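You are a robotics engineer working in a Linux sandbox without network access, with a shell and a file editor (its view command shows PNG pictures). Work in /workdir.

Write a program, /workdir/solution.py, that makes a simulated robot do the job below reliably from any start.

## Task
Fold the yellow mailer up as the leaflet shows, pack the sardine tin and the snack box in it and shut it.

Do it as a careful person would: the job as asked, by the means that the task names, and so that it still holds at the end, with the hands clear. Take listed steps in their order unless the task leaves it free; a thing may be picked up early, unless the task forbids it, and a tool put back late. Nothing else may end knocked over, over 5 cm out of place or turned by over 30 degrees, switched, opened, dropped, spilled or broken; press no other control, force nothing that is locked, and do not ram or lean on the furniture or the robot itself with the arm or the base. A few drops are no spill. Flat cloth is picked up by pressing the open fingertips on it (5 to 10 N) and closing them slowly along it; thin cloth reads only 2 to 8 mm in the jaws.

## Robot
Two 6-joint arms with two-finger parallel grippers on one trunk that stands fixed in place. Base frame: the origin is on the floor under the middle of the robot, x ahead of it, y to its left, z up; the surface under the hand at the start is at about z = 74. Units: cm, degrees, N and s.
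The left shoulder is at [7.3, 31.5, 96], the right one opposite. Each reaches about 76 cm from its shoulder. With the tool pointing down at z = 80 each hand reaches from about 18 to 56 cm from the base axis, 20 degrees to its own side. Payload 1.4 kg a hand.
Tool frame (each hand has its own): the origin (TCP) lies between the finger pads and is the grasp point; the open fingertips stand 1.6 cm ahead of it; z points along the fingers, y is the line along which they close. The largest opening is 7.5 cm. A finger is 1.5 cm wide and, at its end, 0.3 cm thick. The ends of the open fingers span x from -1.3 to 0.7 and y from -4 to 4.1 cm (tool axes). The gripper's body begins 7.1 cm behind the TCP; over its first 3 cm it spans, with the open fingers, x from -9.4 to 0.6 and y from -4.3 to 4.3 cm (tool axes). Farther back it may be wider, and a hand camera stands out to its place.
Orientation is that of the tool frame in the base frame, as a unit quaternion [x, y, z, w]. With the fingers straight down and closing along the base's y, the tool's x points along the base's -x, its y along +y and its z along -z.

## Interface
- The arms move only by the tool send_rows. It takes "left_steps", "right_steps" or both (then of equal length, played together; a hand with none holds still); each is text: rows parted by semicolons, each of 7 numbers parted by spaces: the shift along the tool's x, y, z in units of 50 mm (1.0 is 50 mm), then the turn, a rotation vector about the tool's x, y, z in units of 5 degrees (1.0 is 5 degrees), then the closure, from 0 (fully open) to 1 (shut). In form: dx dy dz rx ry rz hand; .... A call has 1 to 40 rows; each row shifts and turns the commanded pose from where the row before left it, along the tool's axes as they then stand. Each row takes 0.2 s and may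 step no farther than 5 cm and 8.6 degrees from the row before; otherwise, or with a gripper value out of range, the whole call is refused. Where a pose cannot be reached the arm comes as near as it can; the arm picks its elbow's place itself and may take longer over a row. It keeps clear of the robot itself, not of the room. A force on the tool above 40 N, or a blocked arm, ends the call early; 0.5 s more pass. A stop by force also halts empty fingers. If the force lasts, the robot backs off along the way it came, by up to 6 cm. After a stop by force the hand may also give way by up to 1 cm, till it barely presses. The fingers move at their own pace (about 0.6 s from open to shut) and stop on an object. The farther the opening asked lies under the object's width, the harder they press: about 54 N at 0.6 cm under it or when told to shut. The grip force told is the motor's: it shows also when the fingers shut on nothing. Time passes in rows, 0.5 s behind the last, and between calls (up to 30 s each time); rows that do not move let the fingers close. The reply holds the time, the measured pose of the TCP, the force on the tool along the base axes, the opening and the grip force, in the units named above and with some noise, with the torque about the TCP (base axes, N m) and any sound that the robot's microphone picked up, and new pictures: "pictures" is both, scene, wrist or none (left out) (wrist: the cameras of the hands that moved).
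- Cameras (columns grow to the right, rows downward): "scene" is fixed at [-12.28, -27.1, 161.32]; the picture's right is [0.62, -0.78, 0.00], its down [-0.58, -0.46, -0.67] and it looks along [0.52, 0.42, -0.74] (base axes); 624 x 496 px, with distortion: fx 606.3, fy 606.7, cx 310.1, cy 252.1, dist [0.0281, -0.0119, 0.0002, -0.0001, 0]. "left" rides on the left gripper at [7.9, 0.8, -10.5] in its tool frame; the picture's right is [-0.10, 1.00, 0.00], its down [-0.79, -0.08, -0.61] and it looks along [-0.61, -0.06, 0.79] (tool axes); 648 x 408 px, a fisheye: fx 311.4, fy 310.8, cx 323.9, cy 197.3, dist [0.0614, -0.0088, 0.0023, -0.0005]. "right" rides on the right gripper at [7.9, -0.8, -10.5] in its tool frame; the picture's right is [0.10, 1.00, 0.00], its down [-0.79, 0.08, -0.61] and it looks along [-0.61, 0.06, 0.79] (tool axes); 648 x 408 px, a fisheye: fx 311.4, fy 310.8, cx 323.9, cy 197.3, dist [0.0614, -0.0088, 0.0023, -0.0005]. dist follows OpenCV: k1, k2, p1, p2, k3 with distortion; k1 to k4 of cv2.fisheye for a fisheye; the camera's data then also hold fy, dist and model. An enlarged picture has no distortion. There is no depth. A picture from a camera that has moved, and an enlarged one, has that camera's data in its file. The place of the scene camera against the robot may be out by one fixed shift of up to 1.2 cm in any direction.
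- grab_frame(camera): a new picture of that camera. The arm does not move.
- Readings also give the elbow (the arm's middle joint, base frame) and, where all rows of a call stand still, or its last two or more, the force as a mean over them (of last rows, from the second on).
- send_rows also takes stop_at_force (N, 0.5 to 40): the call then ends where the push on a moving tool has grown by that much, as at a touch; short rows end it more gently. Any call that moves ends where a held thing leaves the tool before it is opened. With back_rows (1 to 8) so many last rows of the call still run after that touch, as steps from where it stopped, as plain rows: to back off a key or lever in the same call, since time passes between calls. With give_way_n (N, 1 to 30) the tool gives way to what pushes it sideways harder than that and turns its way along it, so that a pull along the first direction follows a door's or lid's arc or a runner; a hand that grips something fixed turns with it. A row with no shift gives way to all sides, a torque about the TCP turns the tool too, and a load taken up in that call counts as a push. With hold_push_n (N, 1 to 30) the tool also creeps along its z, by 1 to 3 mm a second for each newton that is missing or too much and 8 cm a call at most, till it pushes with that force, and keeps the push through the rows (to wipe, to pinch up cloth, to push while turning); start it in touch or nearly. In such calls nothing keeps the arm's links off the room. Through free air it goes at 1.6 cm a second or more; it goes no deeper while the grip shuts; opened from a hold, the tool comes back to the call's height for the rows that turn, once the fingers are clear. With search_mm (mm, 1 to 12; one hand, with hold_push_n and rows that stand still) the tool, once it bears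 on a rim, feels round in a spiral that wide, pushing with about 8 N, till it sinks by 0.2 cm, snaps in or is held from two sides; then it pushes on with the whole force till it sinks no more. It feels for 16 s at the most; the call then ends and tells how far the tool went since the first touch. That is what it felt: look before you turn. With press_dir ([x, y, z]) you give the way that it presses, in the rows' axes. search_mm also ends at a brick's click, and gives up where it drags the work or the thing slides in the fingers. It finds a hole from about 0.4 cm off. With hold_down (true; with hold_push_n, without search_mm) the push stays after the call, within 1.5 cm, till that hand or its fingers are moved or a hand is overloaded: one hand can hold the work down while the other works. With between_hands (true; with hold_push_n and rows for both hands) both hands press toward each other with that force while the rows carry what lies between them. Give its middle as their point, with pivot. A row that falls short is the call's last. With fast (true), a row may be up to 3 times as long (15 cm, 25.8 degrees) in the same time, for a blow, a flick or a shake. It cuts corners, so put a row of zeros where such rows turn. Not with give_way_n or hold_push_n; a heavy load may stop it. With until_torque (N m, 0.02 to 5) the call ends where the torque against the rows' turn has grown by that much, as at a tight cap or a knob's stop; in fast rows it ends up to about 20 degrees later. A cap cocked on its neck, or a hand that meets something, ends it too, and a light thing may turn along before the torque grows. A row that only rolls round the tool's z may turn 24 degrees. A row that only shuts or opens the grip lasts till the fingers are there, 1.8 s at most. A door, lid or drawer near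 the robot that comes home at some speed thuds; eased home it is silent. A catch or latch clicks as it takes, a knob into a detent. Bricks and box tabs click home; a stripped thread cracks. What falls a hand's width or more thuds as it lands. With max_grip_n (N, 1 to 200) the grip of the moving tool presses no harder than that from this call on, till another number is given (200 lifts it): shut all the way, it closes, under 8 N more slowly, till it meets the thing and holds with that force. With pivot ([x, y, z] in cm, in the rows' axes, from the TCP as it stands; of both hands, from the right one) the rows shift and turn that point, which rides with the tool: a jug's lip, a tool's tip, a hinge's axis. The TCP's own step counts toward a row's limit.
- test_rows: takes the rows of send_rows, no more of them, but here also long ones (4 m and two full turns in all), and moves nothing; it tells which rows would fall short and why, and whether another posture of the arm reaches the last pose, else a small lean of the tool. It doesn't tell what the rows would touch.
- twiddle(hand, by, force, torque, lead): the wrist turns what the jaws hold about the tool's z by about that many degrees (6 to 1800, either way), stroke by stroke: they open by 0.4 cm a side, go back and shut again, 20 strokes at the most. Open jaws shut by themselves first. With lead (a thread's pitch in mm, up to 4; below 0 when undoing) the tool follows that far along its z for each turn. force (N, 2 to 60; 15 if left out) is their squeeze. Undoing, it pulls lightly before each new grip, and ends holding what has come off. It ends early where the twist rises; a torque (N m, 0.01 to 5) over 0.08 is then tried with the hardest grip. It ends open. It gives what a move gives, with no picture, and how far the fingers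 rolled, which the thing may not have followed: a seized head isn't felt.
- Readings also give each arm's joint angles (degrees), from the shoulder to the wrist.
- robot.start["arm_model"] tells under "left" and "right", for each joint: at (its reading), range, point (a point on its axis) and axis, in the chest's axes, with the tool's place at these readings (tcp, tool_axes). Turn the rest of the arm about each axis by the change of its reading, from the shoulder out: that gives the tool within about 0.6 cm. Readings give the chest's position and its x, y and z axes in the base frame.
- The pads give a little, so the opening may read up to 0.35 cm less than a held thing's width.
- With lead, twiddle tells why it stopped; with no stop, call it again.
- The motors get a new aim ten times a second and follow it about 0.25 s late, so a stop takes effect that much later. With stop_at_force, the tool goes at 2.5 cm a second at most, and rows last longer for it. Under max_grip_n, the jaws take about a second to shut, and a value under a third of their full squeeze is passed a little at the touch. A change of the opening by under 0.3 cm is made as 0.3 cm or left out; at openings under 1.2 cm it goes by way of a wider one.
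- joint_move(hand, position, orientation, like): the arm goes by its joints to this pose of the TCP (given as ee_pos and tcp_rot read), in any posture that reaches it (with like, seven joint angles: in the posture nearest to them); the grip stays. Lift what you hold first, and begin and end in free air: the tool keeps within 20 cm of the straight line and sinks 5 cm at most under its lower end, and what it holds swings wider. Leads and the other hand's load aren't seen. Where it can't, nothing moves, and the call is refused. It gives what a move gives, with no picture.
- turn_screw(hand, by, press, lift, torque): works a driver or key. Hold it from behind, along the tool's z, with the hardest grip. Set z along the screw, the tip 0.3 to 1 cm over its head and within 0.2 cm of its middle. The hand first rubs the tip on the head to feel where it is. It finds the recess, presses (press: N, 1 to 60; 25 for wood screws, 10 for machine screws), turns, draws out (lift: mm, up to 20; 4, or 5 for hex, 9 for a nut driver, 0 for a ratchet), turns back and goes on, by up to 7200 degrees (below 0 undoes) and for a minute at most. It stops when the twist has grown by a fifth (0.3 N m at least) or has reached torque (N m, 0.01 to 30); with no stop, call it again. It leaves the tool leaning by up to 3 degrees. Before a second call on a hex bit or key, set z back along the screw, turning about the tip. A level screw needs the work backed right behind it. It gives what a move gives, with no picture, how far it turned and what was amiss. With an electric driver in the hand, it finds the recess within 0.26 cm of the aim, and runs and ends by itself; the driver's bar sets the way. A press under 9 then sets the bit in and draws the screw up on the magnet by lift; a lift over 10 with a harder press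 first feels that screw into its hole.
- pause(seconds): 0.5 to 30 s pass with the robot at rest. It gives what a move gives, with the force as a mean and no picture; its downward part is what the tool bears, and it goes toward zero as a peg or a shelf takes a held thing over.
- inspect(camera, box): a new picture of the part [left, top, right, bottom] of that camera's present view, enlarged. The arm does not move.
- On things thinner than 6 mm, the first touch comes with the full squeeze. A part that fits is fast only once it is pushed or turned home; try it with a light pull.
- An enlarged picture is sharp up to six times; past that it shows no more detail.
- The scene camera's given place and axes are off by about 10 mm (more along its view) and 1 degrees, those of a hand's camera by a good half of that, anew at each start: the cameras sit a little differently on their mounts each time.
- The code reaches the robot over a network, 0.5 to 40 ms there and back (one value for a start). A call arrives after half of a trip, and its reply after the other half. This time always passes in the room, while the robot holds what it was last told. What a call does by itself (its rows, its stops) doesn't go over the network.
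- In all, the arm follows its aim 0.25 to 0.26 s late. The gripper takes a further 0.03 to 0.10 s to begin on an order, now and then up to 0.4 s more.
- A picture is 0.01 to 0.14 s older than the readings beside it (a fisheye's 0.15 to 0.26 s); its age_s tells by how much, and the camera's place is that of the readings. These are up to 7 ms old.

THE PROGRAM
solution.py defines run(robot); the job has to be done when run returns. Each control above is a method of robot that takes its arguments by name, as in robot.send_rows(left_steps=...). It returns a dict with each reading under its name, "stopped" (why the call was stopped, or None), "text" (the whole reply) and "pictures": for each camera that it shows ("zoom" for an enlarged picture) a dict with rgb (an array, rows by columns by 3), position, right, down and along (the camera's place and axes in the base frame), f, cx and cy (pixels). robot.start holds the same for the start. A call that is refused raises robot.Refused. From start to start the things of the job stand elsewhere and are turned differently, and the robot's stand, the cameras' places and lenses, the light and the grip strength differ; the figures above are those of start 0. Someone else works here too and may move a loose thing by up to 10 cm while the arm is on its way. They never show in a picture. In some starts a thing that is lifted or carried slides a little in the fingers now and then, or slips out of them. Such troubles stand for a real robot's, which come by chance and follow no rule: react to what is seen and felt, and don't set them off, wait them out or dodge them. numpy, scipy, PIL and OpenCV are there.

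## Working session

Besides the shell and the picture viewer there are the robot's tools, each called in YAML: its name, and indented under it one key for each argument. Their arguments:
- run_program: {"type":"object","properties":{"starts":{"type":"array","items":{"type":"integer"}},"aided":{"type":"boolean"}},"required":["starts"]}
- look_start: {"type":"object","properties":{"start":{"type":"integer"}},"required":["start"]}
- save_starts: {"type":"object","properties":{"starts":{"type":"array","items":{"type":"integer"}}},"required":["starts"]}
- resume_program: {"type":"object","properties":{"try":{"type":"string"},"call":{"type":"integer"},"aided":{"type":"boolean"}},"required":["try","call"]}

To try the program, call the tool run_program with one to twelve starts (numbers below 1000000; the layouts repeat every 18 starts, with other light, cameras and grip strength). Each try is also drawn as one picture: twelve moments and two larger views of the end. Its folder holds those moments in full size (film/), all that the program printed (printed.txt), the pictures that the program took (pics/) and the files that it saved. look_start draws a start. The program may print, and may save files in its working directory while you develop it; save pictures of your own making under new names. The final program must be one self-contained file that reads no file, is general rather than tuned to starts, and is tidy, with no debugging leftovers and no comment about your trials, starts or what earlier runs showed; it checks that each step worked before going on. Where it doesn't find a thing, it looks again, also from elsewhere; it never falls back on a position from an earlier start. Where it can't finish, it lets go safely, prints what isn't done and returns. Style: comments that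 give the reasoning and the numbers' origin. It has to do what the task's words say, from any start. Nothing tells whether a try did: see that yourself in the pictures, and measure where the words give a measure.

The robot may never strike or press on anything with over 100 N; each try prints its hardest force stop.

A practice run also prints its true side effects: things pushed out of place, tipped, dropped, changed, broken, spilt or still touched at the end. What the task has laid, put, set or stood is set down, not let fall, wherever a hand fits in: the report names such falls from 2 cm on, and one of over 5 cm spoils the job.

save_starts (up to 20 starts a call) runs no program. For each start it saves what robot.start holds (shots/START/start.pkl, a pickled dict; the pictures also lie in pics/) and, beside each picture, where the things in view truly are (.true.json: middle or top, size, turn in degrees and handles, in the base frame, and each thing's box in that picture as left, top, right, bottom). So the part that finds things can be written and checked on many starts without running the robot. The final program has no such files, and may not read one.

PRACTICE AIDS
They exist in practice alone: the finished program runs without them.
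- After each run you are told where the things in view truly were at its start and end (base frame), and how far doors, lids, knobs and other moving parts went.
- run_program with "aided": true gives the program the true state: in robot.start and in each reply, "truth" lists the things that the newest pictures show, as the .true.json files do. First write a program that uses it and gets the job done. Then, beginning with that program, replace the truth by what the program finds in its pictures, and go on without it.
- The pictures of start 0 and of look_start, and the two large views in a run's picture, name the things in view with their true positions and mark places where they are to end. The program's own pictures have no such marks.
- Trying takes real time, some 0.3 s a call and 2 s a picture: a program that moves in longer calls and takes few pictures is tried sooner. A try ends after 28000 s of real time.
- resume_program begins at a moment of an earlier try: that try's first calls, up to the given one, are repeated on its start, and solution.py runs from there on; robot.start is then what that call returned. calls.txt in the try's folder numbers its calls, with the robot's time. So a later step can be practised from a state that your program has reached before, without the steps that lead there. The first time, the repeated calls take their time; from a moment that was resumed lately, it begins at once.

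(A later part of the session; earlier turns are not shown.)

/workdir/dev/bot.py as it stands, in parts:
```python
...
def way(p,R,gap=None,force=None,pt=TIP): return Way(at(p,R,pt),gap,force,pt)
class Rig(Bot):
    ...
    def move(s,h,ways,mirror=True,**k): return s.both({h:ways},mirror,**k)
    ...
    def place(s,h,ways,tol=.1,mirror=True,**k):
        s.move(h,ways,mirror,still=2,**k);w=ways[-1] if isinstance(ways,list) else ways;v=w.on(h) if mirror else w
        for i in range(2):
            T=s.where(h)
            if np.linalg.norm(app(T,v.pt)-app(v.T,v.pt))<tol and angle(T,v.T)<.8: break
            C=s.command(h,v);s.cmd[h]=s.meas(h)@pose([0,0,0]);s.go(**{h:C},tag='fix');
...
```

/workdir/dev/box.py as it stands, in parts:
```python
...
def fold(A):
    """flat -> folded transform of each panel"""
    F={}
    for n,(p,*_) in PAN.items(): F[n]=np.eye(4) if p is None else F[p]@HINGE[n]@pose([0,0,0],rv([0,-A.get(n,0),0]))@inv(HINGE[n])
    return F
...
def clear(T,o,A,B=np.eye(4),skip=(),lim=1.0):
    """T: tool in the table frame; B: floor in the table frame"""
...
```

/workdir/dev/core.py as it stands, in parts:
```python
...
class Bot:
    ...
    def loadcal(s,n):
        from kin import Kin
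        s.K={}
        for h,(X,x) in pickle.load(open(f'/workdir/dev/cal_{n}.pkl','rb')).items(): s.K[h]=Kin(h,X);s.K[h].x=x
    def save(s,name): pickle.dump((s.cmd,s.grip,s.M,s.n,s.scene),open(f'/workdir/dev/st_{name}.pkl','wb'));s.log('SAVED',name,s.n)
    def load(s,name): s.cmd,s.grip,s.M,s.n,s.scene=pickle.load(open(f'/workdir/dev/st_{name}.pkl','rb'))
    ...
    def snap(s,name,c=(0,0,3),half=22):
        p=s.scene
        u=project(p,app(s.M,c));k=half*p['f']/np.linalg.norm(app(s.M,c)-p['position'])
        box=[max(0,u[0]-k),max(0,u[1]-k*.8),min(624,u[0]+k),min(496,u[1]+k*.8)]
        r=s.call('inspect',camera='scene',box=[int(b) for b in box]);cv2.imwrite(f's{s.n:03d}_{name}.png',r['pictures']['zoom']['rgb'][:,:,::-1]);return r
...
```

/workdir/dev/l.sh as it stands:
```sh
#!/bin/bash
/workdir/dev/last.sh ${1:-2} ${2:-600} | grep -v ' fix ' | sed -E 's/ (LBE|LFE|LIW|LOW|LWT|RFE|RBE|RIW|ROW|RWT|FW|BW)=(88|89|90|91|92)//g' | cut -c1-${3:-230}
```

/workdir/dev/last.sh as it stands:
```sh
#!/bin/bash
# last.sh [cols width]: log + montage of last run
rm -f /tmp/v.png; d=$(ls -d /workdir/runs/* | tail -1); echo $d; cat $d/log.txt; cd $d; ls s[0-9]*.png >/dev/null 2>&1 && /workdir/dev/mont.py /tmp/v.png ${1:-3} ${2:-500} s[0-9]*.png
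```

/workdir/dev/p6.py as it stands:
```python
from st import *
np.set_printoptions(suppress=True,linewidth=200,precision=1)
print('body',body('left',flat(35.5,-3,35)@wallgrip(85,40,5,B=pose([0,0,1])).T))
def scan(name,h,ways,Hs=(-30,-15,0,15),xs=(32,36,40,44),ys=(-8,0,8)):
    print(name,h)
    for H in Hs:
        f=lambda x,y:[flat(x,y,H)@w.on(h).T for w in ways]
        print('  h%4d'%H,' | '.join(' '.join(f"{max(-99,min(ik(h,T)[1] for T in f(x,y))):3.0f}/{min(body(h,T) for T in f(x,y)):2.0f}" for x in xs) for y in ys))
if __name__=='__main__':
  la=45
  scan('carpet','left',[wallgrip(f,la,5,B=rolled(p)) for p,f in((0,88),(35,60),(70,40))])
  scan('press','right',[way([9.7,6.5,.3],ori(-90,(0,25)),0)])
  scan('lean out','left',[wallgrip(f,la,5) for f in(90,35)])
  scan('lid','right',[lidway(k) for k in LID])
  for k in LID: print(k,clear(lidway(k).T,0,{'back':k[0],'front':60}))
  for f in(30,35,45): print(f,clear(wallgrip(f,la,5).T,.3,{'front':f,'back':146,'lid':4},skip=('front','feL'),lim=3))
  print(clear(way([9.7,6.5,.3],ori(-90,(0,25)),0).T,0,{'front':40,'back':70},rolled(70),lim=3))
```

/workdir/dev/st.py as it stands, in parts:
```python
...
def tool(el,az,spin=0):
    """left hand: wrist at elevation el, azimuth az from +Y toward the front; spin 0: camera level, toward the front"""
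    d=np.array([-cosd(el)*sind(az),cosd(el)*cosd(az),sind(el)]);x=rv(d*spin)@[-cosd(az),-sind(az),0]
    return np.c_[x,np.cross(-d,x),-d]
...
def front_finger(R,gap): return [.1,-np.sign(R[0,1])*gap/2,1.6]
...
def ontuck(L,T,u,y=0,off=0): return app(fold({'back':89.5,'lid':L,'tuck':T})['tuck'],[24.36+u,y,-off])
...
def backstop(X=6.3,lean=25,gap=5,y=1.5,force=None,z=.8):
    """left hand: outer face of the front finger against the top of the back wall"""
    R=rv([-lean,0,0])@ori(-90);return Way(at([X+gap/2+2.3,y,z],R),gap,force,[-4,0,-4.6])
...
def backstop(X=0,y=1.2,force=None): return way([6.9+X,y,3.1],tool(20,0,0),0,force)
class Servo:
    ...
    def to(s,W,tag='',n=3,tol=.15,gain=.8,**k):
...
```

resume_program:
  try: "052_start15"
  call: 322
  aided: true

```text
start 15: the program ran to its end; ended at 607 s after 30 calls; force stops 0; side effects: mailer back is still touched; mailer flap is still touched; picture: runs/054_start15/film.png
truly, at the start (base frame, cm): yellow mailer middle [41.2, 0.2, 74.1], turned -81.0 degrees; sardine tin middle [54.1, 31.5, 75.0], turned -29.0 degrees; yellow mailer inside top [41.6, 0.2, 74.3], turned -81.0 degrees; snack box middle [59.5, -28.3, 75.0], turned 142.0 degrees; saltine stack middle [50.2, 48.2, 78.3], turned -83.0 degrees; tomato paste can middle [50.2, 57.0, 78.3], turned -83.0 degrees; saltine stack middle [59.0, 57.0, 78.3], turned -97.0 degrees; salsa jar middle [59.0, 48.2, 78.0], turned -97.0 degrees; drying sachet pack middle [54.2, -51.0, 79.2], turned -83.0 degrees; storage caddy middle [56.2, 74.5, 77.0], turned -90.0 degrees; yellow mailer left inner wall middle [38.1, 20.4, 74.1], turned to 0.0 degrees (shut 90.0, open 0.0); tomato paste can middle [67.8, 48.2, 78.3], turned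 -97.0 degrees; salsa jar middle [67.8, 57.0, 78.0], turned -83.0 degrees; yellow mailer right inner wall middle [44.4, -20.0, 74.1], turned to 0.0 degrees (shut 90.0, open 0.0); yellow mailer left wall top middle [38.6, 17.0, 74.1], turned to 0.0 degrees (shut 90.0, open 0.0); yellow mailer right front ear middle [34.1, -13.8, 74.1], turned to -0.0 degrees (shut 90.0, open 0.0)
truly, at the end (base frame, cm): yellow mailer middle [41.0, -2.6, 74.1], turned -97.0 degrees; yellow mailer back wall middle [47.1, -3.3, 77.3], turned to 91.2 degrees (shut 90.0, open 0.0); yellow mailer front wall middle [34.9, -1.8, 77.3], turned to 89.4 degrees (shut 90.0, open 0.0); yellow mailer tuck flap middle [37.6, -2.1, 86.8], turned to 106.7 degrees (shut 90.0, open 0.0); yellow mailer lid middle [43.0, -2.8, 84.9], turned to 41.4 degrees (shut 90.0, open 0.0); yellow mailer right lid wing middle [40.1, -11.6, 83.3], turned to 93.3 degrees (shut 90.0, open 0.0); yellow mailer right wall top middle [39.8, -12.5, 80.4], turned to 90.5 degrees (shut 90.0, open 0.0); yellow mailer right outer wall middle [39.8, -12.8, 77.3], turned to 89.6 degrees (shut 90.0, open 0.0); yellow mailer left lid wing middle [42.3, 6.4, 83.3], turned to 93.4 degrees (shut 90.0, open 0.0); yellow mailer left front ear middle [38.9, 7.8, 77.2], turned to 89.5 degrees (shut 90.0, open 0.0); yellow mailer left wall top middle [42.3, 7.4, 80.5], turned to 89.7 degrees (shut 90.0, open 0.0); yellow mailer left outer wall middle [42.3, 7.7, 77.3], turned to 89.6 degrees (shut 90.0, open 0.0); leaflet middle [86.3, -2.3, 87.3], turned -85.0 degrees
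truly, parts that move: yellow mailer left inner wall turns from 90 (shut) to 0 (open) degrees: 0 at the start, 0 to 89.6 on the way, 89.6 at the end; yellow mailer right inner wall turns from 90 (shut) to 0 (open) degrees: 0 at the start, 0 to 88.8 on the way, 88.8 at the end; yellow mailer left wall top turns from 90 (shut) to 0 (open) degrees: 0 at the start, 0 to 89.7 on the way, 89.7 at the end; yellow mailer right front ear turns from 90 (shut) to 0 (open) degrees: -0 at the start, -0 to 89.5 on the way, 89.5 at the end; yellow mailer back wall turns from 90 (shut) to 0 (open) degrees: 89.6 at the start, 89.6 to 91.2 on the way, 91.2 at the end; yellow mailer lid turns from 90 (shut) to 0 (open) degrees: 1.2 at the start, 1.2 to 52.9 on the way, 41.4 at the end; yellow mailer right outer wall turns from 90 (shut) to 0 (open) degrees: 89.6 at the start, 89.6 to 89.6 on the way, 89.6 at the end; yellow mailer right wall top turns from 90 (shut) to 0 (open) degrees: 90.6 at the start, 90.5 to 90.6 on the way, 90.5 at the end
```

```bash
cd /workdir; dev/l.sh 2 500 250 | sed 's/ o0.0//g; s/ [LR]WING=93//g'
```

```text
/workdir/runs/054_start15
#323 near t578 L(6.32,-3.40,23.33) F(-8,6,-3) | L=1 TF=41 M=[40.9, -2.5, 74.1],-4,t0 
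#324 at t579 L(4.73,-3.37,21.44) F(-3,2,-2) | L=1 TF=41 M=[40.9, -2.5, 74.1],-4,t0 
#327 (6, 43) [ 2.5 -3.5 21.2] t582 L(2.99,-3.69,21.69) F(3,-2,2) R(6.86,-1.03,3.21) F(1,1,-1) | L=3 TF=41 M=[40.9, -2.5, 74.1],-4,t0 
#328 more t583 L(2.75,-3.58,21.46) F(2,-1,1) R(6.86,-1.12,3.20) F(1,1,-1) | L=4 TF=41 M=[40.9, -2.5, 74.1],-4,t0 
#329 (12, 46) [ 0.9 -3.5 20.6] t584 L(1.37,-3.79,20.98) F(4,-1,1) R(6.83,-1.19,3.12) F(1,-0,-1) | L=8 TF=44 M=[40.9, -2.5, 74.1],-4,t0 
#330 more t585 L(1.00,-3.57,20.76) F(2,-1,1) R(6.83,-1.20,3.11) F(-0,0,-1) | L=10 TF=46 M=[40.9, -2.5, 74.1],-4,t0 
#331 (20, 50) [-1.2 -3.5 19.5] t586 L(-0.96,-3.83,20.08) F(6,-3,3) R(6.86,-1.17,3.14) F(-5,0,2) | L=14 TF=56 M=[40.9, -2.5, 74.1],-4,t0 
#332 more t587 L(-1.06,-3.70,19.69) F(2,-1,3) R(6.93,-1.22,3.15) F(0,1,1) | L=15 TF=58 M=[40.9, -2.5, 74.1],-4,t0 
#333 (30, 55) [-3.4 -3.5 17.7] t589 L(-3.62,-3.67,17.77) F(3,-3,4) R(6.96,-1.25,3.17) F(-0,-1,1) | L=27 TF=60 M=[40.9, -2.5, 74.1],-4,t0 
#334 more t590 L(-3.53,-3.54,17.75) F(0,-1,2) R(6.97,-1.18,3.17) F(-0,1,1) | L=27 TF=60 M=[40.9, -2.5, 74.1],-4,t0 
#335 (40, 60) [-5.2 -3.5 15.5] t592 L(-5.60,-3.56,15.11) F(1,-1,3) R(6.96,-1.23,3.11) F(-0,1,0) | L=39 TF=65 M=[40.9, -2.5, 74.1],-4,t0 
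#336 more t593 L(-5.46,-3.45,15.22) F(-2,1,0) R(6.92,-1.19,3.09) F(0,0,0) | L=39 TF=64 M=[40.9, -2.5, 74.1],-4,t0 
#337 (46, 70) [-5.9 -3.5 13.6] t594 L(-6.31,-3.45,13.55) F(-0,0,2) R(6.91,-1.20,3.09) F(1,0,1) | LWING=94 L=45 TF=68 M=[40.9, -2.5, 74.1],-4,t0 
#338 more t595 L(-6.19,-3.44,13.55) F(-2,2,2) R(6.91,-1.20,3.09) F(1,0,0) | LWING=94 L=46 TF=68 M=[40.9, -2.5, 74.1],-4,t0 
#339 (48, 82) [-5.8 -3.5 12.5] t596 L(-6.32,-3.43,12.21) F(-2,1,4) R(6.93,-1.20,3.09) F(0,-0,1) | LWING=94 L=50 TF=75 M=[41.0, -2.6, 74.1],-4,t0 
#340 more t597 L(-6.24,-3.45,12.18) F(-4,2,2) R(6.98,-1.17,3.13) F(2,1,-0) | LWING=94 L=50 TF=75 M=[41.1, -2.6, 74.1],-4,t0 
#341 (50, 94) [-5.5 -3.5 11.4] t598 L(-5.75,-3.49,11.19) F(-3,1,4) R(7.14,-1.16,3.13) F(3,0,0) | L=52 TF=86 M=[41.2, -2.7, 74.1],-4,t0 
#342 more t599 L(-5.70,-3.51,11.25) F(-4,1,2) R(7.19,-1.13,3.15) F(4,0,-1) | L=52 TF=86 M=[41.2, -2.7, 74.1],-4,t0 
#343 (53, 104) [-5.2 -3.5 10.4] t600 L(-5.24,-3.79,10.81) F(-3,1,4) R(7.35,-1.29,3.14) F(4,-0,0) | L=52 TF=97 M=[41.3, -2.9, 74.1],-5,t0 
#344 more t601 L(-5.24,-3.81,10.61) F(-4,1,4) R(7.43,-1.33,3.11) F(5,1,-1) | L=53 TF=98 M=[41.4, -2.9, 74.1],-5,t0 
#345 (58, 108) [-5.3 -3.5  9.3] t602 L(-5.32,-3.86,9.45) F(-2,-0,2) R(7.35,-1.36,3.12) F(5,1,-0) | L=48 TF=108 M=[41.4, -2.9, 74.1],-6,t0 
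#346 more t603 L(-5.08,-3.41,9.29) F(-2,0,3) R(6.90,-1.39,3.09) F(4,-0,-0) | L=40 TF=111 M=[41.1, -2.7, 74.1],-7,t0 
#347 (63, 108) [-5.5 -3.5  8.3] t604 L(-5.03,-3.35,8.53) F(-3,-0,3) R(6.90,-1.33,3.09) F(4,-1,0) | L=42 TF=113 M=[41.1, -2.7, 74.1],-7,t0 
#348 more t605 L(-5.23,-3.13,8.11) F(-2,1,3) R(6.84,-1.26,3.08) F(4,-0,0) | L=42 TF=110 M=[41.1, -2.6, 74.1],-7,t0 
#349 (67, 106) [-5.7 -3.5  7.5] t606 L(-5.43,-3.10,7.36) F(-1,1,2) R(6.79,-1.14,3.06) F(1,-0,1) | L=42 TF=108 M=[41.0, -2.6, 74.1],-7,t0 
#350 more t607 L(-5.51,-3.21,7.28) F(-1,1,1) R(6.81,-1.13,3.06) F(2,-0,-0) | L=41 TF=107 M=[41.0, -2.6, 74.1],-7,t0 
SAVED o 351
{'left': array([ 0.01357083,  0.67076395, -0.88785208]), 'right': array([-1.48434192,  0.2379359 , -0.42140413])}
```

View /tmp/v.png

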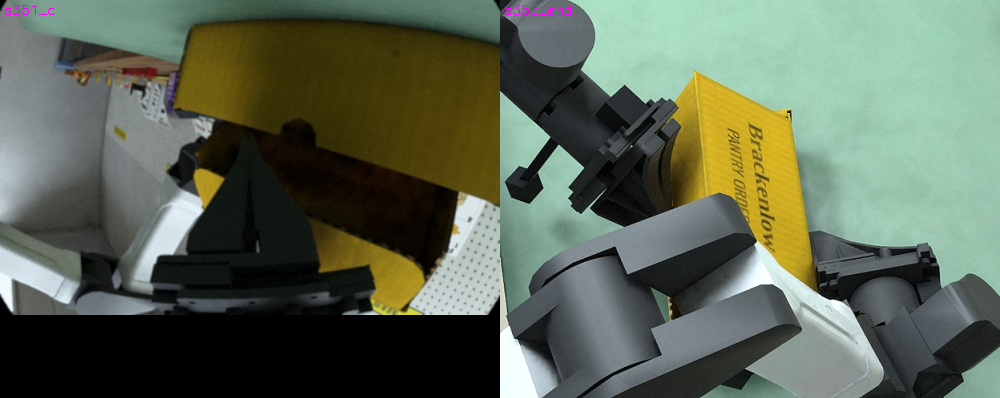

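```bash
cd /workdir
cat >> dev/st.py <<'E'
def vee(L,T,el=None,u=3.8,off=0,gap=4.3,y=-3,lean=0):
    """front fingertip on the tuck; the pitch is such that the rear fingertip touches the lid"""
    p=ontuck(L,T,u,y,off)
    if el is None:
        n=np.array([cosd(L-.5),0,sind(L-.5)]);d=(.15-(p-[6.15,0,6.44])@n)/gap
        el=90-(L-np.degrees(np.arccos(np.clip(d,-1,1))))
    R=rv([0,el-90,0])@rv([-lean,0,0])@ori(-90)
    return way(p,R,gap,None,front_finger(R,gap))
def lidpress(L,r=10,gap=7.5,y=-3,el=70,force=None):
    R=rv([0,el-90,0])@ori(-90);p=app(fold({'back':89.5,'lid':L})['lid'],[12.44+r,y,0])
    return way(p,R,gap,force,np.array(front_finger(R,gap))*[1,-1,1])
E
cat > dev/p9.py <<'E'
from p6 import *
W={'back':89.5,'front':90,'wingL':94,'wingR':94,**{n+s:90 for n in('fe','be','out','top','in') for s in'LR'}}
k=dict(Hs=(-10,0),xs=(36,39,42),ys=(-6,-2,2))
Q=[(0,41,75),(20,50,80),(30,55,85),(40,60,None),(46,70,None),(48,82,None),(50,94,None),(53,104,None),(58,109,None),(63,109,None),(67,107,None),(70,105,None)]
for L,T,el in Q: w=vee(L,T,el);print(' ',L,T,app(w.T,w.pt).round(1),round(np.degrees(np.arctan2(-w.T[2,2],w.T[0,2]))),clear(w.T,4.3,dict(W,lid=L,tuck=T),lim=.8))
scan('vee','left',[vee(*q) for q in Q],**k)
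E
cd dev; python3 p9.py
```

```text
body 15.949760237694093
  0 41 [ 4.  -3.  21.3] 75 {'tuck': '0.0@-h0x-0'}
  20 50 [-1.3 -3.  19.1] 80 {'tuck': '0.0@-h0x-0'}
  30 55 [-3.4 -3.  17.3] 85 {'tuck': '0.0@-h0x-0'}
  40 60 [-5.1 -3.  15.2] 89 {'lid': '0.0@+h0x-0', 'tuck': '0.0@-h0x-0'}
  46 70 [-5.8 -3.  13.3] 76 {'lid': '0.0@+h0x-0', 'tuck': '0.0@-h0x-0'}
  48 82 [-5.6 -3.  12.2] 68 {'lid': '0.0@+h0x-0', 'tuck': '0.0@-h0x-0'}
  50 94 [-5.2 -3.  11.2] 64 {'lid': '0.0@+h0x-0', 'tuck': '0.0@-h0x-0'}
  53 104 [-4.9 -3.  10.3] 64 {'lid': '0.0@+h0x-0', 'tuck': '0.0@-h0x-0'}
  58 109 [-4.9 -3.   9.2] 61 {'lid': '0.0@+h0x-0', 'tuck': '0.0@-h0x-0'}
  63 109 [-5.1 -3.   8.2] 56 {'lid': '0.0@+h0x-0', 'tuck': '0.0@-h0x-0'}
  67 107 [-5.3 -3.   7.4] 51 {'lid': '0.0@+h0x-0', 'tuck': '0.0@-h0x-0'}
  70 105 [-5.5 -3.   6.8] 47 {'front': '0.4@-h0x-0', 'lid': '0.0@+h0x-0', 'tuck': '0.0@-h0x-0'}
vee left
  h -10 -38/15 -54/18 -70/21 |  -9/15 -25/18 -42/21 |  10/15   1/18 -16/21
  h   0 -47/16 -62/19 -79/22 | -17/16 -34/19 -51/22 |   4/16  -7/19 -25/22
```

```bash
cd /workdir; cat > dev/p9.py <<'E'
from p6 import *
W={'back':89.5,'front':90,'wingL':94,'wingR':94,**{n+s:90 for n in('fe','be','out','top','in') for s in'LR'}}
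k=dict(Hs=(-10,0),xs=(36,39,42),ys=(-6,-2,2))
Q=[(0,41,50),(20,50,52),(30,55,55),(40,60,60),(46,70,65),(48,82,70),(50,94,None),(53,104,None),(58,109,None),(63,109,None),(67,107,None),(70,105,None)]
for lean in(0,15):
  for L,T,el in Q: w=vee(L,T,el,gap=5,lean=lean);print(' ',L,T,app(w.T,w.pt).round(1),round(np.degrees(np.arctan2(-w.T[2,2],w.T[0,2]))),clear(w.T,5,dict(W,lid=L,tuck=T),lim=.8))
  scan('vee','left',[vee(*q,gap=5,lean=lean) for q in Q],**k)
E
cd dev; python3 p9.py | tail -18
cat > exp.py <<'E'
from st import *
def run(robot):
    b=Rig(robot);b.load('n');b.loadcal(15);h='right';g='left';b.box();s=Servo(b)
    P=lambda L,T,el=None,off=.1:vee(L,T,el,3.6,off,5,-3,15)
    b.move(g,[way([-3,8,26],tool(45,25,-30),5),P(0,41,50,off=3)],tag='near');b.place(g,P(0,41,50,off=1),tag='at')
    for k in[(10,45,50),(20,50,52),(30,55,55),(40,60,60),(46,70,65),(48,82,70),(50,94),(53,104),(58,109),(63,109),(67,107),(70,105)]:
        w=P(*k);s.to({g:w,h:backstop()},tag=f'{k[:2]} {app(w.T,w.pt).round(1)}',step=.7,turn=3,still=1,n=1 if k[0]<46 else 2)
    b.cam(g,'c');b.save('o');b.log(s.bias)
    b.snap('end',(0,0,8),22)
E
```

```text
vee left
  h -10  25/19  21/22  13/25 |  32/19  30/22  27/25 |  37/19  35/22  33/25
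  h   0  16/20   5/23  -8/26 |  27/20  24/23  20/26 |  33/20  31/23  28/26
  0 41 [ 4.  -3.  21.3] 50 {'tuck': '0.0@-h0x-0'}
  20 50 [-1.3 -3.  19.1] 52 {'tuck': '0.0@-h0x-0'}
  30 55 [-3.4 -3.  17.3] 55 {'tuck': '0.0@-h0x-0'}
  40 60 [-5.1 -3.  15.2] 60 {'tuck': '0.0@-h0x-0'}
  46 70 [-5.8 -3.  13.3] 65 {'tuck': '0.0@-h0x0'}
  48 82 [-5.6 -3.  12.2] 70 {'lid': '0.5@+h0x1', 'tuck': '0.0@-h0x0'}
  50 94 [-5.2 -3.  11.2] 78 {'lid': '0.0@+h0x0', 'tuck': '0.0@-h0x0'}
  53 104 [-4.9 -3.  10.3] 77 {'lid': '0.0@+h0x0', 'tuck': '0.0@-h0x0'}
  58 109 [-4.9 -3.   9.2] 73 {'lid': '0.0@+h0x0', 'tuck': '0.0@-h0x0'}
  63 109 [-5.1 -3.   8.2] 68 {'lid': '0.0@+h0x0', 'tuck': '0.0@-h0x0'}
  67 107 [-5.3 -3.   7.4] 63 {'lid': '0.0@+h0x0', 'tuck': '0.0@-h0x0'}
  70 105 [-5.5 -3.   6.8] 60 {'front': '0.4@-h0x1', 'lid': '0.0@+h0x0', 'tuck': '0.0@-h0x0'}
vee left
  h -10  45/19  43/22  39/25 |  49/19  47/22  44/25 |  48/19  50/22  48/25
  h   0  44/20  41/23  37/26 |  48/20  46/23  43/26 |  52/20  50/23  47/26
```

resume_program:
  try: "052_start15"
  call: 322
  aided: true

```text
start 15: the program ran to its end; ended at 608 s after 26 calls; force stops 0; side effects: mailer flap is still touched; picture: runs/055_start15/film.png
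truly, at the start (base frame, cm): yellow mailer middle [41.2, 0.2, 74.1], turned -81.0 degrees; sardine tin middle [54.1, 31.5, 75.0], turned -29.0 degrees; yellow mailer inside top [41.6, 0.2, 74.3], turned -81.0 degrees; snack box middle [59.5, -28.3, 75.0], turned 142.0 degrees; saltine stack middle [50.2, 48.2, 78.3], turned -83.0 degrees; tomato paste can middle [50.2, 57.0, 78.3], turned -83.0 degrees; saltine stack middle [59.0, 57.0, 78.3], turned -97.0 degrees; salsa jar middle [59.0, 48.2, 78.0], turned -97.0 degrees; drying sachet pack middle [54.2, -51.0, 79.2], turned -83.0 degrees; storage caddy middle [56.2, 74.5, 77.0], turned -90.0 degrees; yellow mailer left inner wall middle [38.1, 20.4, 74.1], turned to 0.0 degrees (shut 90.0, open 0.0); tomato paste can middle [67.8, 48.2, 78.3], turned -97.0 degrees; salsa jar middle [67.8, 57.0, 78.0], turned -83.0 degrees; yellow mailer right inner wall middle [44.4, -20.0, 74.1], turned to 0.0 degrees (shut 90.0, open 0.0); yellow mailer left wall top middle [38.6, 17.0, 74.1], turned to 0.0 degrees (shut 90.0, open 0.0); yellow mailer right front ear middle [34.1, -13.8, 74.1], turned to -0.0 degrees (shut 90.0, open 0.0)
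truly, at the end (base frame, cm): yellow mailer back wall middle [47.1, -3.2, 77.3], turned to 91.2 degrees (shut 90.0, open 0.0); yellow mailer tuck flap middle [33.0, -0.9, 79.9], turned to 42.1 degrees (shut 90.0, open 0.0); yellow mailer lid middle [41.1, -2.2, 81.0], turned to 83.4 degrees (shut 90.0, open 0.0); yellow mailer front wall middle [35.0, -1.2, 77.3], turned to 89.5 degrees (shut 90.0, open 0.0); yellow mailer right lid wing middle [39.3, -11.1, 78.7], turned to 93.3 degrees (shut 90.0, open 0.0); yellow mailer right wall top middle [39.4, -12.1, 80.4], turned to 90.5 degrees (shut 90.0, open 0.0); yellow mailer right inner wall middle [39.5, -11.7, 77.3], turned to 88.8 degrees (shut 90.0, open 0.0); yellow mailer right outer wall middle [39.3, -12.4, 77.3], turned to 89.6 degrees (shut 90.0, open 0.0); yellow mailer left lid wing middle [42.3, 6.8, 78.7], turned to 93.4 degrees (shut 90.0, open 0.0); yellow mailer left inner wall middle [42.7, 7.3, 77.4], turned to 89.6 degrees (shut 90.0, open 0.0); yellow mailer left wall top middle [42.8, 7.7, 80.5], turned to 89.7 degrees (shut 90.0, open 0.0); yellow mailer left outer wall middle [42.8, 8.0, 77.3], turned to 89.6 degrees (shut 90.0, open 0.0); yellow mailer left front ear middle [39.4, 8.2, 77.2], turned to 89.5 degrees (shut 90.0, open 0.0); leaflet middle [86.3, -2.3, 87.3], turned -85.0 degrees
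truly, parts that move: yellow mailer left inner wall turns from 90 (shut) to 0 (open) degrees: 0 at the start, 0 to 89.6 on the way, 89.6 at the end; yellow mailer right inner wall turns from 90 (shut) to 0 (open) degrees: 0 at the start, 0 to 88.8 on the way, 88.8 at the end; yellow mailer left wall top turns from 90 (shut) to 0 (open) degrees: 0 at the start, 0 to 89.7 on the way, 89.7 at the end; yellow mailer right front ear turns from 90 (shut) to 0 (open) degrees: -0 at the start, -0 to 89.5 on the way, 89.5 at the end; yellow mailer back wall turns from 90 (shut) to 0 (open) degrees: 89.6 at the start, 89.6 to 91.2 on the way, 91.2 at the end; yellow mailer lid turns from 90 (shut) to 0 (open) degrees: 1.2 at the start, 1.2 to 83.4 on the way, 83.4 at the end; yellow mailer right outer wall turns from 90 (shut) to 0 (open) degrees: 89.6 at the start, 89.6 to 89.6 on the way, 89.6 at the end; yellow mailer right wall top turns from 90 (shut) to 0 (open) degrees: 90.6 at the start, 90.5 to 90.6 on the way, 90.5 at the end
```

```bash
cd /workdir; dev/l.sh 2 500 250 | sed 's/ o0.0//g; s/ [LR]WING=9[34]//g'
```

```text
/workdir/runs/055_start15
#323 near t579 L(6.50,-3.09,23.43) F(4,-4,3) o4.99 | L=1 TF=41 M=[40.9, -2.5, 74.1],-4,t0 
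#324 at t580 L(4.89,-3.00,21.22) F(2,-2,0) o4.99 | L=1 TF=41 M=[40.9, -2.5, 74.1],-4,t0 
#327 (10, 45) [ 1.5 -3.  20.5] t584 L(1.92,-3.10,20.84) F(4,-3,3) o4.99 R(6.82,-1.03,3.20) F(1,1,-1) | L=7 TF=44 M=[40.9, -2.5, 74.1],-4,t0 
#328 (20, 50) [-1.1 -3.  19.2] t586 L(-0.33,-3.11,20.08) F(-0,3,-0) o4.99 R(6.83,-1.07,3.16) F(-1,0,0) | L=14 TF=48 M=[40.9, -2.5, 74.3],-4,t1 
#329 (30, 55) [-3.2 -3.  17.4] t588 L(-3.00,-3.11,17.83) F(2,-0,3) o4.99 R(6.81,-1.22,3.12) F(-0,-0,-0) | L=28 TF=55 M=[40.9, -2.5, 74.1],-4,t0 
#330 (40, 60) [-5.  -3.  15.3] t589 L(-5.12,-3.11,15.50) F(0,1,2) o4.99 R(6.92,-1.26,3.14) F(-2,0,0) | L=40 TF=56 M=[40.9, -2.5, 74.1],-4,t0 
#331 (46, 70) [-5.7 -3.  13.5] t591 L(-6.57,-2.92,12.76) F(-2,2,2) o4.99 R(6.95,-1.23,3.15) F(-1,-1,1) | L=53 TF=56 M=[40.9, -2.5, 74.1],-4,t0 
#332 more t592 L(-6.30,-2.98,13.05) F(-3,2,1) o4.99 R(6.99,-1.21,3.19) F(0,1,1) | L=52 TF=56 M=[41.0, -2.5, 74.1],-4,t0 
#333 (48, 82) [-5.5 -3.  12.4] t593 L(-6.30,-2.97,12.35) F(-3,2,2) o4.99 R(7.13,-1.14,3.24) F(0,-0,1) | L=54 TF=59 M=[41.2, -2.6, 74.1],-4,t0 
#334 more t594 L(-6.06,-2.92,12.29) F(-3,1,2) o4.99 R(7.31,-1.15,3.24) F(3,1,0) | L=54 TF=61 M=[41.4, -2.6, 74.1],-5,t0 
#335 (50, 94) [-5.2 -3.  11.4] t595 L(-6.17,-2.97,11.69) F(-3,2,3) o5.02 R(7.35,-1.19,3.24) F(5,1,-0) | L=57 TF=63 M=[41.5, -2.6, 74.1],-5,t0 
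#336 more t596 L(-6.13,-2.93,11.33) F(-5,3,2) o5.02 R(7.42,-1.28,3.17) F(4,0,-0) | L=58 TF=67 M=[41.6, -2.7, 74.1],-6,t0 
#337 (53, 104) [-4.9 -3.  10.5] t598 L(-6.01,-2.82,10.59) F(-5,-1,4) o5.05 R(7.55,-1.45,3.16) F(6,1,-0) | L=60 TF=75 M=[41.7, -2.8, 74.1],-7,t0 
#338 more t599 L(-5.97,-2.72,10.65) F(-9,3,4) o5.05 R(7.72,-1.47,3.13) F(7,1,-1) | L=60 TF=75 M=[41.7, -2.8, 74.1],-7,t0 
#339 (58, 109) [-4.9 -3.   9.4] t600 L(-6.30,-2.52,8.57) F(-7,-0,4) o5.05 R(7.79,-1.48,3.13) F(8,-1,-0) | L=73 TF=70 M=[41.8, -2.7, 74.1],-8,t0 
#340 more t601 L(-6.40,-2.31,8.79) F(-8,3,2) o5.05 R(7.51,-1.60,3.11) F(8,-1,-1) | L=72 TF=70 M=[41.6, -2.6, 74.1],-10,t0 
#341 (63, 109) [-5.1 -3.   8.4] t602 L(-6.63,-2.13,7.64) F(-5,1,3) o5.05 R(7.54,-1.53,3.09) F(9,-3,0) | L=77 TF=70 M=[41.6, -2.6, 74.1],-10,t0 
#342 more t603 L(-6.94,-1.96,8.16) F(-8,4,1) o5.05 R(7.21,-1.37,3.09) F(9,-4,-0) | L=75 TF=70 M=[41.2, -2.4, 74.1],-10,t0 
#343 (67, 107) [-5.4 -3.   7.6] t604 L(-7.32,-1.86,7.18) F(-5,3,2) o5.05 R(7.11,-1.19,3.08) F(9,-3,-0) | L=80 TF=70 M=[41.1, -2.3, 74.1],-10,t0 
#344 more t605 L(-6.48,-2.25,7.25) F(-6,3,2) o5.05 R(6.75,-1.17,3.20) F(10,-4,-1) | L=80 TF=70 M=[41.1, -2.3, 74.1],-10,t0  left hand out of reach, approached as far as the arm can: row 1 (row 1: the arm would meet the other ar
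#345 (70, 105) [-5.6 -3.   7.1] t606 L(-7.62,-1.68,7.02) F(-2,1,1) o4.99 R(7.44,-1.28,3.29) F(-1,0,1) | L=83 TF=42 M=[40.9, -2.0, 74.1],-10,t0 stopped in row 2 (left hand): the arm was blocked (hand on something outside); the c
#346 more t608 L(-7.11,-3.17,7.24) F(-1,-1,1) o4.99 R(7.47,-1.22,3.38) F(1,-1,-0) | L=83 TF=42 M=[41.1, -2.2, 74.1],-10,t0 stopped in row 9 (left hand): the arm was blocked (hand on something outside); the commanded pose is now
SAVED o 347
{'left': array([ 4.        , -3.86004604,  1.7468766 ]), 'right': array([-4.        ,  1.23533003, -1.2213238 ])}
```

View /tmp/v.png

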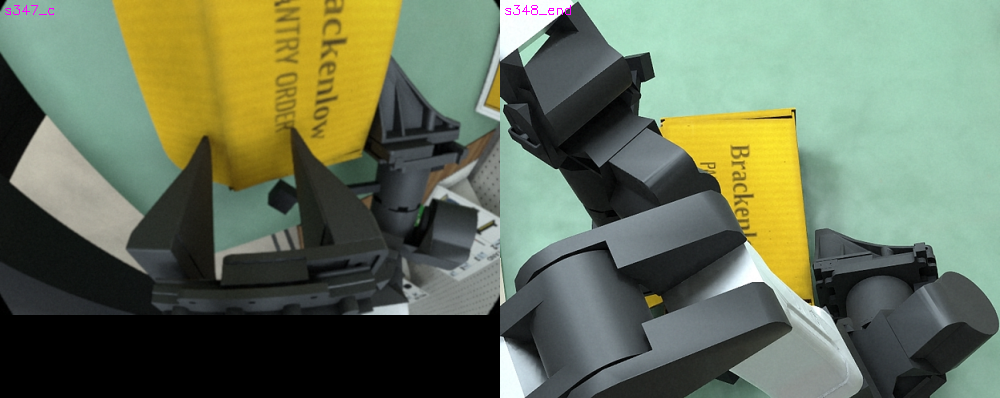

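```bash
cd /workdir
cat >> dev/st.py <<'E'
def corner(L,T,u=4.3,a=3.4,y=-3,lean=25,off=0,up=0,force=None):
    """front tip on the tuck u from the crease, rear tip on the lid a from it; up: turn that lifts the rear tip"""
    F=fold({'back':89.5,'lid':L,'tuck':T});p=app(F['tuck'],[24.36+u,y,-off]);q=app(F['lid'],[24.36-a,y,-off]);d=q-p
    gap=min(7.5,np.linalg.norm(d));R=rv([0,-np.degrees(np.arctan2(d[2],d[0]))-up,0])@rv([-lean,0,0])@ori(-90)
    return way(p,R,gap,force,[.6,front_finger(R,gap)[1],1.6])
E
cat > dev/p9.py <<'E'
from p6 import *
W={'back':89.5,'front':90,'wingL':94,'wingR':94,**{n+s:90 for n in('fe','be','out','top','in') for s in'LR'}}
k=dict(Hs=(-20,-10,0),xs=(36,39,42),ys=(-6,-2,2))
Q=[(0,41,100),(20,50,70),(30,55,50),(40,58,25),(48,60,0),(50,75,0),(52,90,0),(54,110,0),(60,110,0),(66,108,0)]
for lean in(10,25,35):
  for L,T,up in Q: w=corner(L,T,up=up,lean=lean);print(' ',L,T,app(w.T,w.pt).round(1),round(w.gap,1),round(np.degrees(np.arctan2(-w.T[2,2],w.T[0,2]))),clear(w.T,w.gap,dict(W,lid=L,tuck=T),lim=.8)) if lean==25 else 0
  scan('vee','left',[corner(L,T,up=up,lean=lean) for L,T,up in Q],**k)
E
cd dev; python3 p9.py
```

```text
body 15.949760237694093
vee left
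  h -20   5/17  -9/20 -21/23 |  13/17   8/20  -1/23 |  18/17  14/20   8/23
  h -10   5/17  -7/20 -25/23 |  15/17   9/20  -3/23 |  20/17  15/20   9/23
  h   0   6/17 -10/20 -29/23 |  16/17   9/20  -6/23 |  21/17  17/20  10/23
  0 41 [ 3.6 -3.  21.7] 7.3 58 {'tuck': '0.0@-h0x-0'}
  20 50 [-1.7 -3.  19.3] 7.1 62 {'tuck': '0.0@-h0x0'}
  30 55 [-3.9 -3.  17.4] 7.0 70 {'tuck': '0.0@-h0x0'}
  40 58 [-5.7 -3.  15.2] 6.9 83 {'tuck': '0.0@-h0x1'}
  48 60 [-6.7 -3.  13.3] 6.8 99 {'lid': '0.0@+h0x1', 'tuck': '0.0@-h0x1'}
  50 75 [-6.5 -3.  11.9] 6.3 88 {'lid': '0.0@+h0x1', 'tuck': '0.0@-h0x1'}
  52 90 [-5.9 -3.  10.6] 5.7 77 {'lid': '0.0@+h0x1', 'tuck': '0.0@-h0x1'}
  54 110 [-4.7 -3.   9.4] 4.7 63 {'lid': '0.0@+h0x1', 'tuck': '0.0@-h0x1'}
  60 110 [-5.  -3.   8.3] 4.7 57 {'lid': '0.0@+h0x1', 'tuck': '0.0@-h0x1'}
  66 108 [-5.3 -3.   7.1] 4.8 52 {'front': '0.8@-h0x1', 'lid': '0.0@+h0x1', 'tuck': '0.0@-h0x1'}
vee left
  h -20  23/19  17/22   7/25 |  26/19  21/22  14/25 |  28/19  23/22  18/25
  h -10  29/18  23/21  14/24 |  32/18  27/21  21/24 |  34/18  29/21  24/24
  h   0  34/18  29/21  20/24 |  37/18  33/21  27/24 |  39/18  35/21  30/24
vee left
  h -20  33/20  27/23  19/26 |  34/20  29/23  22/26 |  26/20  29/23  23/26
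  h -10  42/19  37/22  30/25 |  36/19  38/22  32/25 |  28/19  33/22  33/25
  h   0  50/18  45/21  40/24 |  41/18  44/21  42/24 |  32/18  36/21  41/24
```

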